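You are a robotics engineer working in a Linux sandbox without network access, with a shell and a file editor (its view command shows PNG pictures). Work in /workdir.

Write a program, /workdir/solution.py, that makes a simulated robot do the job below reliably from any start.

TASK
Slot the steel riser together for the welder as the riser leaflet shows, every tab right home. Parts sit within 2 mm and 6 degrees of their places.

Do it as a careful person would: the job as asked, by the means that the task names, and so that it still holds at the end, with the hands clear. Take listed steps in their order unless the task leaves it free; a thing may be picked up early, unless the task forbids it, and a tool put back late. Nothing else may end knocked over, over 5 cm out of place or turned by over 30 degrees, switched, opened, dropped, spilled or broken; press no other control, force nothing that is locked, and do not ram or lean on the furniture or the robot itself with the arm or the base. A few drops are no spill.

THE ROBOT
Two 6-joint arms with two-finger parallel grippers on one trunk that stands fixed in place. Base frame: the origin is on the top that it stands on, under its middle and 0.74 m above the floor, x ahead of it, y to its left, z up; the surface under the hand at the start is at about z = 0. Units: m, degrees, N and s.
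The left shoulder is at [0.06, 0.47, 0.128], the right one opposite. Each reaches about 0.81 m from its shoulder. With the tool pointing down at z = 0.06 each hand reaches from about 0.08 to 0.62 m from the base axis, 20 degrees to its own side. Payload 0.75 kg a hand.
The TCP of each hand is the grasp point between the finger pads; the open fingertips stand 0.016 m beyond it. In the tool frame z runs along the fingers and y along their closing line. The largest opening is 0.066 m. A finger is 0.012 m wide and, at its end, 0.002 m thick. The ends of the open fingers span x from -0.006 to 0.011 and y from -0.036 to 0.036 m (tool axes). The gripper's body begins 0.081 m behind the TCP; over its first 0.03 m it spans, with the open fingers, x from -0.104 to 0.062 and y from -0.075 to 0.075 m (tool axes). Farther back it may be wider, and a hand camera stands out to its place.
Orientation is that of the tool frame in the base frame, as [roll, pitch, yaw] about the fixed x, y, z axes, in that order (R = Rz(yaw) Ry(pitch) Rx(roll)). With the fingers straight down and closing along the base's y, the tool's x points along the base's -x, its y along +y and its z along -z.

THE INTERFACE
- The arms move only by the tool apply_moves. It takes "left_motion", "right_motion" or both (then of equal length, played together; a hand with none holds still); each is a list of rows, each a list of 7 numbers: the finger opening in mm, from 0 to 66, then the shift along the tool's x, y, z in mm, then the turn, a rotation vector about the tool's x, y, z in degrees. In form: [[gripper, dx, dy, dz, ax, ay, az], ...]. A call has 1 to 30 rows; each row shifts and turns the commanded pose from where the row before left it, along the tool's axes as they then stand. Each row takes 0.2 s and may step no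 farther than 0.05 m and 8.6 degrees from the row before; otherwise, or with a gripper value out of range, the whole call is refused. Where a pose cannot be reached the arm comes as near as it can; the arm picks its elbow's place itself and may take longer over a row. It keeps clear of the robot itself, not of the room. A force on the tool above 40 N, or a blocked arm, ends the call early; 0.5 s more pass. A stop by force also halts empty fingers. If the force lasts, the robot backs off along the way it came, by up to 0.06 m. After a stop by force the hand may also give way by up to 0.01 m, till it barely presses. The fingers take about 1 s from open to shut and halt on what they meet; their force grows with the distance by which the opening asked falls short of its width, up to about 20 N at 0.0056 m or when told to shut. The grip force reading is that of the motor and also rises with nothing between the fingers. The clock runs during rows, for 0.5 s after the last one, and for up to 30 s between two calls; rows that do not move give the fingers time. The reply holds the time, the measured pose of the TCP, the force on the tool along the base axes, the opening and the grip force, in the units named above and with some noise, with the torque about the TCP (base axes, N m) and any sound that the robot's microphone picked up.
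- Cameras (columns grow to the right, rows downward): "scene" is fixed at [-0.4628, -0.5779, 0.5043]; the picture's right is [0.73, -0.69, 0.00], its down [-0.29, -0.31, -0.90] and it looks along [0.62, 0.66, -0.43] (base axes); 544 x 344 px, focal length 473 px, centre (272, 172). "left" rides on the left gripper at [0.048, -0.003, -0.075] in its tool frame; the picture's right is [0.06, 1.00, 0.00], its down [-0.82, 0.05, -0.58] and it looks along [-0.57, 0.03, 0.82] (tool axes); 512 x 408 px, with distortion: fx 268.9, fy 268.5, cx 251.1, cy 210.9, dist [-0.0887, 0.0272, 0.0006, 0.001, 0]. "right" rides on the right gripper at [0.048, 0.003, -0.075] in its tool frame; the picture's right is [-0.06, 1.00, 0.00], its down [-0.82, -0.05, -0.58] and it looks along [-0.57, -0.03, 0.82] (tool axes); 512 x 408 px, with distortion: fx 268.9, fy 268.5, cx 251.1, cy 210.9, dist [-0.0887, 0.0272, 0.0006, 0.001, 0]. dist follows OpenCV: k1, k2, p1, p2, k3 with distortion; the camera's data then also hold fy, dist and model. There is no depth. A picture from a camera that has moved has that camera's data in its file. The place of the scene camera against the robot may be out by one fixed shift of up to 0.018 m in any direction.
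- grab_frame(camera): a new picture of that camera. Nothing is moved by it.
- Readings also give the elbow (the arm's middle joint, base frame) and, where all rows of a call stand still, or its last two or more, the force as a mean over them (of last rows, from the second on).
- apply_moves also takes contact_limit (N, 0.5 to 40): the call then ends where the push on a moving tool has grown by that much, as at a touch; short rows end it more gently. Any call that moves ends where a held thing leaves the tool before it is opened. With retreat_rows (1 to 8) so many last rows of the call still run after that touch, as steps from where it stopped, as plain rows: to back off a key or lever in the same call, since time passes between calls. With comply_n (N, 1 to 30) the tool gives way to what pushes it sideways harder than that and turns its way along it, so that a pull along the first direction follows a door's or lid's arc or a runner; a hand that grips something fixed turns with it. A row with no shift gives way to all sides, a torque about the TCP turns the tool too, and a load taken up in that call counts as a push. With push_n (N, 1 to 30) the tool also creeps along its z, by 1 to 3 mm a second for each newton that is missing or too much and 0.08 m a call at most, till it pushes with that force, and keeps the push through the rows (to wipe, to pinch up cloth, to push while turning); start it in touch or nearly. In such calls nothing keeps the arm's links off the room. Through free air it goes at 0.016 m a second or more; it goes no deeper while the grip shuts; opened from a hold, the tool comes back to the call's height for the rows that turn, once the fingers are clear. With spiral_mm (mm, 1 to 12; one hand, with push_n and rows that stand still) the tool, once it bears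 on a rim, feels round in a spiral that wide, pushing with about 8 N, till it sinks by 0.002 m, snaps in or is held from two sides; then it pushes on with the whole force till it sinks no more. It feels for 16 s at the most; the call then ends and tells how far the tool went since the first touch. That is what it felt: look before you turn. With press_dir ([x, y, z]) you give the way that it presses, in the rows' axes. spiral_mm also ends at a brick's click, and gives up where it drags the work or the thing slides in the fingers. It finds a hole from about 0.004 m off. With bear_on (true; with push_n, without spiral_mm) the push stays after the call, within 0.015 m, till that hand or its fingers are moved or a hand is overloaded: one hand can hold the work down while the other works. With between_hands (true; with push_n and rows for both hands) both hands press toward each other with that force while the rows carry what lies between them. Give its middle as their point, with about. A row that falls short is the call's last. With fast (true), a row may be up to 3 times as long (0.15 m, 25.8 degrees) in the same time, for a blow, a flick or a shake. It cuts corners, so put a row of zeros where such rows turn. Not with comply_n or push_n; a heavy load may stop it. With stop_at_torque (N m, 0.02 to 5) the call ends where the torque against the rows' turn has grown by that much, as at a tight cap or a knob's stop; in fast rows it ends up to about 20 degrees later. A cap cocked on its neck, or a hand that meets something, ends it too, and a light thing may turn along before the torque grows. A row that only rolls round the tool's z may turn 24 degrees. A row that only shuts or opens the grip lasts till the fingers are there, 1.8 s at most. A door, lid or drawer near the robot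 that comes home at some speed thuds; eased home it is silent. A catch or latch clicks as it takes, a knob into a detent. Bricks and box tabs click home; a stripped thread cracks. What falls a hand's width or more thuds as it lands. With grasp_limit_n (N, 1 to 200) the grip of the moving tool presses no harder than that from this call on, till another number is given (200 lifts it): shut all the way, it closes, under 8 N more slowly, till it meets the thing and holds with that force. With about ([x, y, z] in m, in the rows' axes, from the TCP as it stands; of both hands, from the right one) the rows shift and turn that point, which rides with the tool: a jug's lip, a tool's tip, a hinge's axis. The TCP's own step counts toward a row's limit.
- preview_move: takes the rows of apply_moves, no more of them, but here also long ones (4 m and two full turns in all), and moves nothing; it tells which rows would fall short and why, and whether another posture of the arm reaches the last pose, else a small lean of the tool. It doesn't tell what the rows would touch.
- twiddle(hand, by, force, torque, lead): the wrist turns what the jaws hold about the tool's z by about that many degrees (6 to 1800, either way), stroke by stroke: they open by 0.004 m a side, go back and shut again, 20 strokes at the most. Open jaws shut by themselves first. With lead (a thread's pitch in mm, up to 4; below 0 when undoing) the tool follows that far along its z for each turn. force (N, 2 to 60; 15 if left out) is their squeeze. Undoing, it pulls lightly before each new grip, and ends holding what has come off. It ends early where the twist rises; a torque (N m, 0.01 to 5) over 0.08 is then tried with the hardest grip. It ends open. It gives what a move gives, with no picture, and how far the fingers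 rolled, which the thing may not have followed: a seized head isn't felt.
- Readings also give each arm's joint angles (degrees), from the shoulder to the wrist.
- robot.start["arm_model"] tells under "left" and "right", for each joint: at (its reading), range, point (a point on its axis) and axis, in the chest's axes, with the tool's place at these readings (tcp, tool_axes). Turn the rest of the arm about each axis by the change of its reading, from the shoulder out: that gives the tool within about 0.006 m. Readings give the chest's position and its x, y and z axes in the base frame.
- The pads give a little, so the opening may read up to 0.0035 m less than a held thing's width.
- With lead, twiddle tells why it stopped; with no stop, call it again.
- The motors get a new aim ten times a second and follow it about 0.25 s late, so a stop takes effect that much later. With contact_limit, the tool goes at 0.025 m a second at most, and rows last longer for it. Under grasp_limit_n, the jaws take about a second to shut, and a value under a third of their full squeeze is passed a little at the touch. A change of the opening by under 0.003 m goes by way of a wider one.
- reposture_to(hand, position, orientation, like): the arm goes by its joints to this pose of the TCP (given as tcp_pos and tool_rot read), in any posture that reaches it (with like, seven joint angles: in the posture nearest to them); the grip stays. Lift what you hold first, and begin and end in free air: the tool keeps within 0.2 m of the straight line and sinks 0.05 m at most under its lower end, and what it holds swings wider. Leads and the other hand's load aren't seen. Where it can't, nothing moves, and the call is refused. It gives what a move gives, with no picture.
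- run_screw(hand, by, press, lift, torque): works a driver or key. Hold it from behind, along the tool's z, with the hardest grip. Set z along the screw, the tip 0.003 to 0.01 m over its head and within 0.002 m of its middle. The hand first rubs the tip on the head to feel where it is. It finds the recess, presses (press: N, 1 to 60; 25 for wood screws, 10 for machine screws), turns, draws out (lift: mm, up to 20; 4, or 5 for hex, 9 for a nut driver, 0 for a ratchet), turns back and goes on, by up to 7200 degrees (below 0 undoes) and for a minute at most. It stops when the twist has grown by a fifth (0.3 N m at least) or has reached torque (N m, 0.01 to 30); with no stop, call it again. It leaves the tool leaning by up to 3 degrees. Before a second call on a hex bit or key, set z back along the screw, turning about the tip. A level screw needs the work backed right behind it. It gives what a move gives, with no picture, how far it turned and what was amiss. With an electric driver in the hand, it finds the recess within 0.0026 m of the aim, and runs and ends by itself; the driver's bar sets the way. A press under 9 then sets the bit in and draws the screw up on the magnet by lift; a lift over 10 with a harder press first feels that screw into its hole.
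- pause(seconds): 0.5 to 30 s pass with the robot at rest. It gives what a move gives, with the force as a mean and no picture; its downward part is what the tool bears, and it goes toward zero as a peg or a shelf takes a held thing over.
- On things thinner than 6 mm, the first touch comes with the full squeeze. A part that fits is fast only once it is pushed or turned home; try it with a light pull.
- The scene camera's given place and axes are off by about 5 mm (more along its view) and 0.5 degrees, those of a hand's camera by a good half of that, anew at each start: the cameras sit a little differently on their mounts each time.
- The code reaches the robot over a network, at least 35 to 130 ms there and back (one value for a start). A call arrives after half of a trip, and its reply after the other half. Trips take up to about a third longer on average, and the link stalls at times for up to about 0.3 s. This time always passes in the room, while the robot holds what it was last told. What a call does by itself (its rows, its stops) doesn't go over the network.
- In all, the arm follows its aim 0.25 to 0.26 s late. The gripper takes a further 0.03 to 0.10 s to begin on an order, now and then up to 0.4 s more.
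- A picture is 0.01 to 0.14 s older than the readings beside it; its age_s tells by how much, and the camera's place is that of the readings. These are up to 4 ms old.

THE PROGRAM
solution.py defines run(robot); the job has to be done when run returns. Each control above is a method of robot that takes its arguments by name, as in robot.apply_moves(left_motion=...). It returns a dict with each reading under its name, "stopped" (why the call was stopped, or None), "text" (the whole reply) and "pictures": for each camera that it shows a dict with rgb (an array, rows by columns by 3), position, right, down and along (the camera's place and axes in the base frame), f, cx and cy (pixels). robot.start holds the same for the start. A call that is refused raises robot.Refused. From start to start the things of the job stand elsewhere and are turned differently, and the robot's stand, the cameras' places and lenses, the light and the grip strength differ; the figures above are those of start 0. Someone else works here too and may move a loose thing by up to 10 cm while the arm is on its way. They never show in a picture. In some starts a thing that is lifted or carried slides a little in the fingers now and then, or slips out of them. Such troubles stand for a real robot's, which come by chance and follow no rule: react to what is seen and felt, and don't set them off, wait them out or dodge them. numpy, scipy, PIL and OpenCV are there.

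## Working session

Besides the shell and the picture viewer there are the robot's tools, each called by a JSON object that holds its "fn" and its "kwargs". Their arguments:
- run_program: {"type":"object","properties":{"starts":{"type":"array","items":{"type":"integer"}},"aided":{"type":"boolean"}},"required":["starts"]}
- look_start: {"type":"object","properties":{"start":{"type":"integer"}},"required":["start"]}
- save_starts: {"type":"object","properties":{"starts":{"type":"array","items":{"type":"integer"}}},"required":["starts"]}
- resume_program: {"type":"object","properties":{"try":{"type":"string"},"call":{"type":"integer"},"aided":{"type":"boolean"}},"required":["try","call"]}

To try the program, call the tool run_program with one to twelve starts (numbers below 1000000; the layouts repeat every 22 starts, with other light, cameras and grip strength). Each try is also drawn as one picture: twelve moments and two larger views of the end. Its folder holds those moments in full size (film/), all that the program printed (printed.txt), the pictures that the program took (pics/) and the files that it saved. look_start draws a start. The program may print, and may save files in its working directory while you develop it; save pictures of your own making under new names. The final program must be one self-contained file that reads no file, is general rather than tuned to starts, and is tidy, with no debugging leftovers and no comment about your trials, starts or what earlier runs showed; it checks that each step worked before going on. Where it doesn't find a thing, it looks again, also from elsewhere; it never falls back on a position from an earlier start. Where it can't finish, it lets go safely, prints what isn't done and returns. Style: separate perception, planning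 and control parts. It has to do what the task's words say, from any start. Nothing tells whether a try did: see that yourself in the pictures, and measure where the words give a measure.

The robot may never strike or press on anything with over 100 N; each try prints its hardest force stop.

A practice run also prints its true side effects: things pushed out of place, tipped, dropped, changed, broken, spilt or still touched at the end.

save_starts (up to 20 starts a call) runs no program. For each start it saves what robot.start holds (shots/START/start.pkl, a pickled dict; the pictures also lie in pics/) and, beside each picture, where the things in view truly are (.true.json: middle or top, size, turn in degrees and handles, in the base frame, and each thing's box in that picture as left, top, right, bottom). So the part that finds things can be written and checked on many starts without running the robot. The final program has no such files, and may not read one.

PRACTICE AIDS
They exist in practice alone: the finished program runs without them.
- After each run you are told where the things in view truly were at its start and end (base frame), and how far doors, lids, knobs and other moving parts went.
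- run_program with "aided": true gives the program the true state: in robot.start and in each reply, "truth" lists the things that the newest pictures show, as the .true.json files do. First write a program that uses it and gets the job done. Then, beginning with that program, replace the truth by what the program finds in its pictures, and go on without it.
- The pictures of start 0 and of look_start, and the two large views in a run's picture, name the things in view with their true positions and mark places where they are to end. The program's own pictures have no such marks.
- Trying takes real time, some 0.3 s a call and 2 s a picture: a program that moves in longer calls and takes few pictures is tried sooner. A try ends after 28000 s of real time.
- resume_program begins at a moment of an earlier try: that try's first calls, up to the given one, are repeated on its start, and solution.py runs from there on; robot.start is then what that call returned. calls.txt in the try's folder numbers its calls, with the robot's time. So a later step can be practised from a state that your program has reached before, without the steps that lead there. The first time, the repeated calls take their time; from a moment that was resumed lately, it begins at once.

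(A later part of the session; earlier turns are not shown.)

```bash
cd /workdir && cat exlib4.py t1.py edit.py dry.py tools2.py
```

```text
import pickle,time,traceback,sys
np.set_printoptions(precision=1,suppress=True,linewidth=200)
LOG=[];MOVES=[];LOOKS=[];OUT=open('ex.txt','w');T0=time.time();CUR={}
def P(*a): print(*a,file=OUT,flush=True)
RGB=open('rgb.bin','wb')
def stash(p):
    RGB.write(np.ascontiguousarray(p['rgb'],np.uint8).tobytes()); RGB.flush(); return dict(p,rgb=len(LOG))
def tw(T):
    t=to_twist(T); return '('+' '.join(f'{v:.1f}' for v in t[:3])+' | '+' '.join(f'{v:.1f}' for v in t[3:]/DEG)+')'
def now(): return f"[{CUR['job'].link.reading['time']:.0f}s #{CUR.get('calls',0)}]"
class Spy:
    def __init__(s,robot): s.robot=robot; s.start=robot.start
    def __getattr__(s,name):
        f=getattr(s.robot,name)
        def call(**k):
            r=f(**k); CUR['calls']=CUR.get('calls',0)+1
            if name=='preview_move': return r
            CUR['reply']=r
            if r.get('stopped') or 'out of reach' in r.get('text',''): P('STOP',now(),name,r.get('stopped'),[l for l in r['text'].split('\n') if ':' not in l[:26] or 'reach' in l])
            if 'sound' in r.get('text','').lower(): P('SOUND',now(),[l for l in r['text'].split('\n') if 'sound' in l.lower()])
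            return r
        return call
def wrap_method(cls,name):
    def deco(f):
        old=getattr(cls,name); setattr(cls,name,lambda *a,**k:f(old,*a,**k))
    return deco
@wrap_method(Arm,'picture')
def _(old,self):
    v=old(self); r=CUR['reply']; v.index=len(LOG)
    LOG.append(dict(tag=CUR.get('tag',''),side=self.side,pic=stash(r['pictures'][self.side]),pose=v.pose.copy(),tools={a.side:a.tool for a in self.link.arms},widths={a.side:a.width for a in self.link.arms},
       seat=self.model.seat,q={a.side:a.q for a in self.link.arms},truth=r.get('truth'),time=self.link.reading['time'],late=gap(View(r['pictures'][self.side]).pose,self.chain.forward(self.q)@self.model.mount)))
    return v
@wrap_method(Arm,'send')
def _(old,self,aims,*o):
    a0,q0=self.aim.copy(),self.q.copy()
    try: return old(self,aims,*o)
    finally: MOVES.append(dict(side=self.side,a0=a0,q0=q0,aims=np.array(aims),q=self.q.copy(),load=self.load,t=self.link.reading['time'],f=self.value('ft_force'),w=self.width,tag=CUR.get('tag',''),by=sys._getframe(2).f_code.co_name,goal=CUR.pop('goal',None),tool=self.tool,call=CUR.get('calls')))
@wrap_method(Arm,'nudge')
def _(old,self,tool,*a,**k):
    CUR['goal']=self.joints_for(tool,self.q); old(self,tool,*a,**k); e=apply(self.tool,self.tip)-apply(tool,self.tip)
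    CUR.setdefault('trace',[]).append(f"{e[0]:.1f},{e[1]:.1f},{e[2]:.1f}/{gap(self.tool,tool)[1]:.1f}")
@wrap_method(Arm,'creep')
def _(old,self,*a,**k):
    CUR['trace']=[]
    try: return old(self,*a,**k)
    finally: P('    creep',' '.join(CUR['trace']))
@wrap_method(Arm,'sink')
def _(old,self,tool,*a,**k):
    n=len(MOVES); f0=np.array(self.value('ft_force')); tip=self.tip; r=None
    try: r=old(self,tool,*a,**k); return r
    finally: P('    sink',r,' '.join("%.1f,%.1f,%.1f"%tuple(apply(m['tool'],tip)-apply(tool,tip))+f"f{m['f'][2]-f0[2]:.0f}" for m in MOVES[n:]))
@wrap_method(Arm,'take')
def _(old,self,part,grasp):
    try: old(self,part,grasp)
    finally: P('  take',now(),f'width {self.width:.1f}',self.held and tw(self.grip@grasp))
def state(b): return [(x.name,x.pose.copy(),getattr(getattr(x,'base',None),'name',None),getattr(x,'seat',None)) for x in b.bodies()]
@wrap_method(Bench,'examine')
def _(old,self,views,base,loose=None,pads=None,hints=(),*a,**k):
    B=self.bodies(); rec=dict(views=[v.index for v in views],poses=[v.pose.copy() for v in views],state=state(self),base=B.index(base),loose=loose and B.index(loose),pads=pads,hints=hints,tag=CUR.get('tag',''))
    plan=CUR.get('plan'); part=loose or (plan and plan.part) or base; p0=part.pose.copy(); t=time.process_time()
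    CUR['fits']=0; fit=old(self,views,base,loose,pads,hints,*a,**k); rec['after']=state(self); rec['poses_after']=[v.pose.copy() for v in views]; LOOKS.append(rec)
    s='%.2f %.2f h%d cam '%(*fit,CUR['fits'])+' '.join('%.1f'%gap(v.pose,p)[0] for v,p in zip(views,rec['poses']))
    if pads is not None: s+=' slip '+tw(inv(pads)@inv(inv(rec['poses'][0])@p0)@inv(views[0].pose)@part.pose@pads)
    s+=' seat '+tw(inv(plan.base.pose@plan.seat@turn('z',plan.turn))@part.pose) if loose is not None and plan else ' moved '+tw(inv(p0)@part.pose)
    P(f'  look {len(LOOKS)-1} {now()}',s,f'cpu {time.process_time()-t:.1f}'); return fit
@wrap_method(Bench,'refit')
def _(old,self,*a,**k): CUR['fits']=CUR.get('fits',0)+1; return old(self,*a,**k)
@wrap_method(Job,'pick')
def _(old,self,plan):
    snapshot(); CUR['plan']=plan; CUR['tag']='pick '+plan.part.name; P('PICK',now(),plan.part.name,plan.arm.side,plan.part.pose[:3,3],'seat',plan.base.name,plan.seat[:3,3],f'lean {lean(plan.part.pose@turn("z",plan.spin)@plan.grasp@DOWN):.0f} price {plan.price:.0f}')
    return old(self,plan)
@wrap_method(Job,'place')
def _(old,self,plan,*a,**k):
    CUR['plan']=plan; CUR['tag']='place '+plan.part.name; snapshot(); P('PLACE',now()); r=old(self,plan,*a,**k); P('HOME',now(),plan.part.name,np.array(self.bench.off_seat(plan.part,plan.base,plan.seat))); return r
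@wrap_method(Job,'survey')
def _(old,self):
    CUR['tag']='survey'; old(self); P('SURVEY',now(),[(b.name[-6:],b.pose[:3,3].round().tolist()) for b in self.bench.bodies()])
    CUR['errors']=[a.model.errors.copy() for a in self.arms]
SNAPS={}
def snapshot():
    job=CUR['job']; B=job.bench.bodies()
    SNAPS[CUR.get('calls',0)]=dict(state=state(job.bench),reading={k:v for k,v in job.link.reading.items() if k!='pictures'},arms=[dict({k:copy.deepcopy(getattr(a,k)) for k in ('q','aim','band','way','lead','opening','grip','drift')},held=B.index(a.held) if a.held in B else None,errors=a.model.errors.copy()) for a in job.arms])
_init=Trouble.__init__
def _noisy(self,*a):
    _init(self,*a); P('TROUBLE',now(),*a); snapshot()
Trouble.__init__=_noisy
def bench_of(state):
    b=Bench(); named={}; KINDS={k.name:k for k in LEAFLET_ORDER}
    for name,at,base,seat in state:
        if name in KINDS:
            p=Part(KINDS[name],at.copy(),named.get(base)); b.parts.append(p)
            if seat is not None: p.seat=min(p.kind.seats,key=lambda s:np.abs(s-seat).sum())
        elif name in RACKS: named[name]=b.racks[name]=Body(name,RACKS[name][0],at.copy())
        elif name=='sole plate': named[name]=b.sole=Body(name,SOLE,at.copy())
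        else: b.leaflet=Body(name,LEAFLET,at.copy())
    return b
def restore(robot,folder,call):
    D=pickle.load(open(f'/workdir/runs/{folder}/log.pkl','rb')); snap=D['snaps'][call]; spy=Spy(robot); spy.start=D['start']
    CUR['job']=job=Job(spy); CUR['calls']=call; CUR['errors']=D['errors']; CUR['start']=D['start']
    job.bench.__dict__.update(bench_of(snap['state']).__dict__); B=job.bench.bodies()
    for a,s in zip(job.arms,snap['arms']):
        a.model.errors=s['errors'].copy()
        for k in ('q','aim','band','way','lead','opening','grip','drift'): setattr(a,k,s[k])
        a.held=None if s['held'] is None else B[s['held']]
    job.link.reading=snap['reading']; P('RESUMED',folder,call,[np.array(robot.start[a.side+'_tcp_pos'])*1000-np.array(a.value('tcp_pos'))*1000 for a in job.arms])
    job.survey=lambda:None
    return job
RESUME=None
def trial(job): job.run()
def run(robot):
    CUR['job']=job=restore(robot,*RESUME) if RESUME else Job(Spy(robot))
    try: trial(job)
    except Exception: P(traceback.format_exc()); print('CRASH',traceback.format_exc()[-300:])
    finally:
        P('END',now(),f'real {time.time()-T0:.0f}')
        pickle.dump(dict(pics=LOG,moves=MOVES,looks=LOOKS,snaps=SNAPS,start=CUR.get('start') or dict(robot.start),errors=CUR.get('errors')),open('log.pkl','wb'))

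RESUME=('026_start18',549)
def trial(job):
    plan=job.planner.next_transfer(TOPS); CUR['plan']=plan; arm=plan.arm; watcher=job.planner.other(arm); CUR['tag']='place top plate'
    job.bring_over(plan)
    any(job.reach(watcher, post) for margin in (20, 10) for post in job.planner.posts(plan, margin)[:12])
    job.watch(plan)
    for off in ((0,-3.5),(4,0),(-2.5,3)):
        arm.creep(job.over_seat(plan,20),7); job.watch(plan)
        o=pose(job.bench.sole.pose[:3,:3]@(*off,0))
        arm.sink(o@job.over_seat(plan,12.5)); job.watch(plan)
        arm.creep(o@job.over_seat(plan,11),3,0.7); job.watch(plan)
        r=job.link.take(job.link.robot.apply_moves(**{arm.side+'_motion':[[0,0,0,0,0,0,0]]*3},push_n=6,spiral_mm=4))
        P('SPIRAL',now(),r['text'])
        arm.aim=arm.q.copy(); arm.way=np.zeros(6); arm.lead=np.zeros(6)
        job.watch(plan,[job.seated(plan)])
        P([t for t in CUR['reply']['truth'] if 'plate' in t['name']and 'rack' not in t['name'] and 'cheek' not in t['name']])
def sub(f,a,b,new):
    s=open(f).read(); i=s.index(a); j=s.index(b,i) if b else len(s); open(f,'w').write(s[:i]+new+s[j:])
def rep(f,a,b):
    s=open(f).read(); assert s.count(a)==1,(a,s.count(a)); open(f,'w').write(s.replace(a,b))
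"""Planning only: true layouts, perfect arms, no pictures."""
from tools2 import *
loadsrc(globals())
import time,json,traceback
NAMES={'short bush':BUSHES,'tall boss':BOSSES,'brass pilot':PILOTS}
def layout(k):
    T=[]
    for kk in (k,k+22):
        if os.path.exists(f'shots/{kk}'): T+=truth_of(kk)
    if os.path.exists(f'runs/012_start{k}'):
        rp=Replay(f'runs/012_start{k}'); T+=[t for l in rp.pics for t in (l['truth'] or [])]
    out=[]
    for t in T:
        if not any(o['name']==t['name'] and np.linalg.norm(np.subtract(o['centre'],t['centre']))<0.02 for o in out): out.append(t)
    return out
def send(self,aims,gently=False):
    self.rows=getattr(self,'rows',0)+len(self.rows_through(aims))+2.5
    self.aim=aims[-1]; self.q=self.aim.copy()
    if self.held is not None: self.held.pose=self.tool@self.grip
Arm.send=send; Arm.DEAD_BAND=np.zeros(6)+1e-6; Arm.GAIN=1
Arm.width=property(lambda s:getattr(s,"_w",26))
def cl(self,q,op):
    T=self.chain.forward(q); foot=self.chain.points[0]*(1,1,0)+(0,5*self.sign,40)
    m=min(np.linalg.norm(apply(T,np.array(c[:3])*(1,s,1))-foot)-c[3] for s in (1,-1) for c in ((2,op/2,-5,133),(-5,8+op/2,-70,151),(-92,15,-153,135),(0,20,-152,144)))
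    return (np.inf,45,22,9,3,0)[int(np.clip(m//3+1,0,5))]
Arm.cramp=cl
_take=Arm.take
def take(self,part,grasp): self._w=part.kind.width; _take(self,part,grasp)
Arm.take=take
_sink=Arm.sink
Arm.sink=lambda self,tool,step=3.0,patience=9.0:_sink(self,tool if patience>6 else shift(0,0,12)@tool,step,patience) and patience>6
_shunt=Planner.shunt
def shunt(self,part):
    global s
    t=time.time(); p=_shunt(self,part); s+=f' SHUNT {p and (p.arm.side,p.seat[:3,3].round(),p.seat[:3,2].round(1),round(p.price))} {time.time()-t:.0f}s'; return p
Planner.shunt=shunt
Job.look=lambda *a,**k:None
def build(k):
    job=Job(FakeRobot(k)); b=job.bench; L=layout(k)
    at=lambda t,z:pose((t['centre'][0]*1000,t['centre'][1]*1000,z))@turn('z',t['yaw'])
    for t in L:
        if t['name']=='slotted sole plate': b.sole=Body('sole plate',SOLE,at(t,12))
        if t['name']=='riser leaflet': b.leaflet=Body('leaflet',LEAFLET,at(t,0)@shift(0,-94,0))
        if t['name'] in RACKS:
            r=b.racks[t['name']]=Body(t['name'],RACKS[t['name']][0],at(t,0)); b.parts+=[Part(kd,r.pose@p,r) for kd,p in RACKS[t['name']][1]]
        if t['name'] in NAMES:
            kd=NAMES[t['name']]; b.parts.append(Part(kd,at(t,max(t['foot_top_z'][0]*1000,0)*(t['tilt']<45))@kd.postures()['lying' if t['tilt']>45 else 'standing'][0]))
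    if b.sole is None: b.sole=Body('sole plate',SOLE,shift(130,50,12)@turn('z',-90))
    if b.leaflet is None: b.leaflet=Body('leaflet',LEAFLET,shift(290,60,0)@turn('z',-90))
    for a in job.arms: a.q=a.aim=a.joints_for(hand_pose((170,a.sign*260,230),-90*a.sign))
    return job
if __name__=='__main__':
  for k in map(int,sys.argv[1:]):
    job=build(k); t=time.time(); s=f'{k}:'
    nt=Planner.next_transfer; po=Planner.posts
    def spy(self,kind):
        global s
        p=nt(self,kind)
        if p:
            p.arm._w=kind.width; T=self.bench.place_of(kind,p.base,p.seat)@turn('z',p.turn)@p.grasp@DOWN
            s+=f" {kind.name.split()[-1][:4]}{p.arm.side[0].upper()}{heading(T):.0f}/{lean(T):.0f}${p.price:.0f}"
        return p
    def spy2(self,plan,m):
        global s
        r=po(self,plan,m); s+=f"[{len(r)}:{heading(r[0]@DOWN):.0f}/{lean(r[0]@DOWN):.0f}]" if r else '[none]'; return r
    Planner.next_transfer=spy; Planner.posts=spy2
    for kind in LEAFLET_ORDER:
        for _ in kind.seats:
            try: job.fit_one(kind)
            except Trouble as e:
                s+=f' !{e}! '
                free=[x for x in kind.seats if not any(p.seat is x for p in job.bench.parts)][0]
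                c=[p for p in job.bench.parts if p.kind is kind and p.seat is None] or [Part(kind,np.eye(4))]
                c.sort(key=lambda p:not any(a.held is p for a in job.arms))
                if c[0] not in job.bench.parts: job.bench.parts.append(c[0])
                for a in job.arms: a.held=None; a.opening=OPEN; a.q=a.aim=a.joints_for(hand_pose((170,a.sign*260,230),-90*a.sign))
                c[0].seat=free; c[0].base=job.bench.sole; c[0].pose=job.bench.sole.pose@free
    Planner.next_transfer=nt; Planner.posts=po
    print(s,f'cpu {time.time()-t:.0f} sim {sum(a.rows for a in job.arms)*0.2:.0f}',flush=True)
from tools import *
loadsrc(globals(),'h')
def start_of(k): return pickle.load(open(f'/workdir/shots/{k}/start.pkl','rb'))
def truth_of(k):
    import json
    out={}
    for f in glob.glob(f'/workdir/shots/{k}/pics/*.true.json'):
        for t in json.load(open(f))['things']: out[(t['name'],tuple(t['centre']))]=t
    return list(out.values())
class FakeRobot:
    def __init__(s,k): s.start=start_of(k)
def draw_hulls(im,v,body,col=(0,0,255)):
    for h in body.shape.hulls:
        px=v.project(apply(body.pose,h.corners)); cv2.polylines(im,[cv2.convexHull(np.round(px).astype(np.int32))],True,col)
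class Replay:
    """Rebuilds views from a log."""
    def __init__(s,run):
        D=pickle.load(open(run+'/log.pkl','rb')); s.pics=D['pics']; s.moves=D['moves']; s.start=D['start']; s.D=D
        if os.path.exists(run+'/rgb.bin'):
            mm=np.memmap(run+'/rgb.bin',np.uint8,'r').reshape(-1,408,512,3)
            for l in s.pics: l['pic']['rgb']=mm[l['pic']['rgb']]
        s.link=Link(s); s.arms={a.side:a for a in s.link.arms}
    def view(s,i,logged=False):
        l=s.pics[i]; v=View(l['pic']); v.index=i
        for side,a in s.arms.items(): a.q=l['q'][side]
        tools=l['tools'] if logged else {k:a.tool for k,a in s.arms.items()}
        v.pose=l['pose'].copy() if logged else tools[l['side']]@s.arms[l['side']].model.seat
        for side in s.arms: v.screen_off((fingers if side==l['side'] else whole_hand)(round(max(l['widths'][side],0))),tools[side])
        return v
KINDS={k.name:k for k in LEAFLET_ORDER}
def bench_of(state):
    b=Bench(); named={}
    for name,at,base,seat in state:
        if name in KINDS:
            p=Part(KINDS[name],at.copy(),named.get(base)); b.parts.append(p)
            if seat is not None: p.seat=min(p.kind.seats,key=lambda s:np.abs(s-seat).sum())
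        elif name in RACKS: named[name]=b.racks[name]=Body(name,RACKS[name][0],at.copy())
        elif name=='sole plate': named[name]=b.sole=Body(name,SOLE,at.copy())
        else: b.leaflet=Body(name,LEAFLET,at.copy())
    return b
def look_of(R,i,after=False):
    rec=R.D['looks'][i]; b=bench_of(rec['after' if after else 'state']); B=b.bodies(); views=[]
    for k,p0,p1 in zip(rec['views'],rec['poses'],rec['poses_after']):
        v=R.view(k,True); l=R.pics[k]
        for side in R.arms: v.blank((fingers if side==l['side'] else whole_hand)(round(max(l['widths'][side],0))),l['tools'][side])
        v.pose=(p1 if after else p0).copy(); views.append(v)
    return b,views,B[rec['base']],None if rec['loose'] is None else B[rec['loose']],rec['pads']
def overlay(v,b,focus,zoom=4,half=60,bodies=None,plain=False):
    c=v.project(apply(focus.pose,np.array([[0,0,getattr(getattr(focus,'kind',None),'height',0)/3.]])))[0]
    M=np.array([[zoom,0,-(c[0]-half)*zoom],[0,zoom,-(c[1]-half)*zoom]])
    im=cv2.warpAffine((255*(v.rgb[...,::-1]/255.)**0.7).astype(np.uint8),M,(2*half*zoom,)*2,flags=cv2.INTER_CUBIC)
    if not plain:
      for body in bodies or [focus]:
        s=Sighting(v,body,[FIXTURES,*b.bodies()])
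        for p in s.px: cv2.circle(im,tuple(np.round(M@[*p,1]).astype(int).tolist()),1,(0,0,255) if body is focus else (0,255,0),-1)
    return cv2.rotate(im,cv2.ROTATE_180)
```

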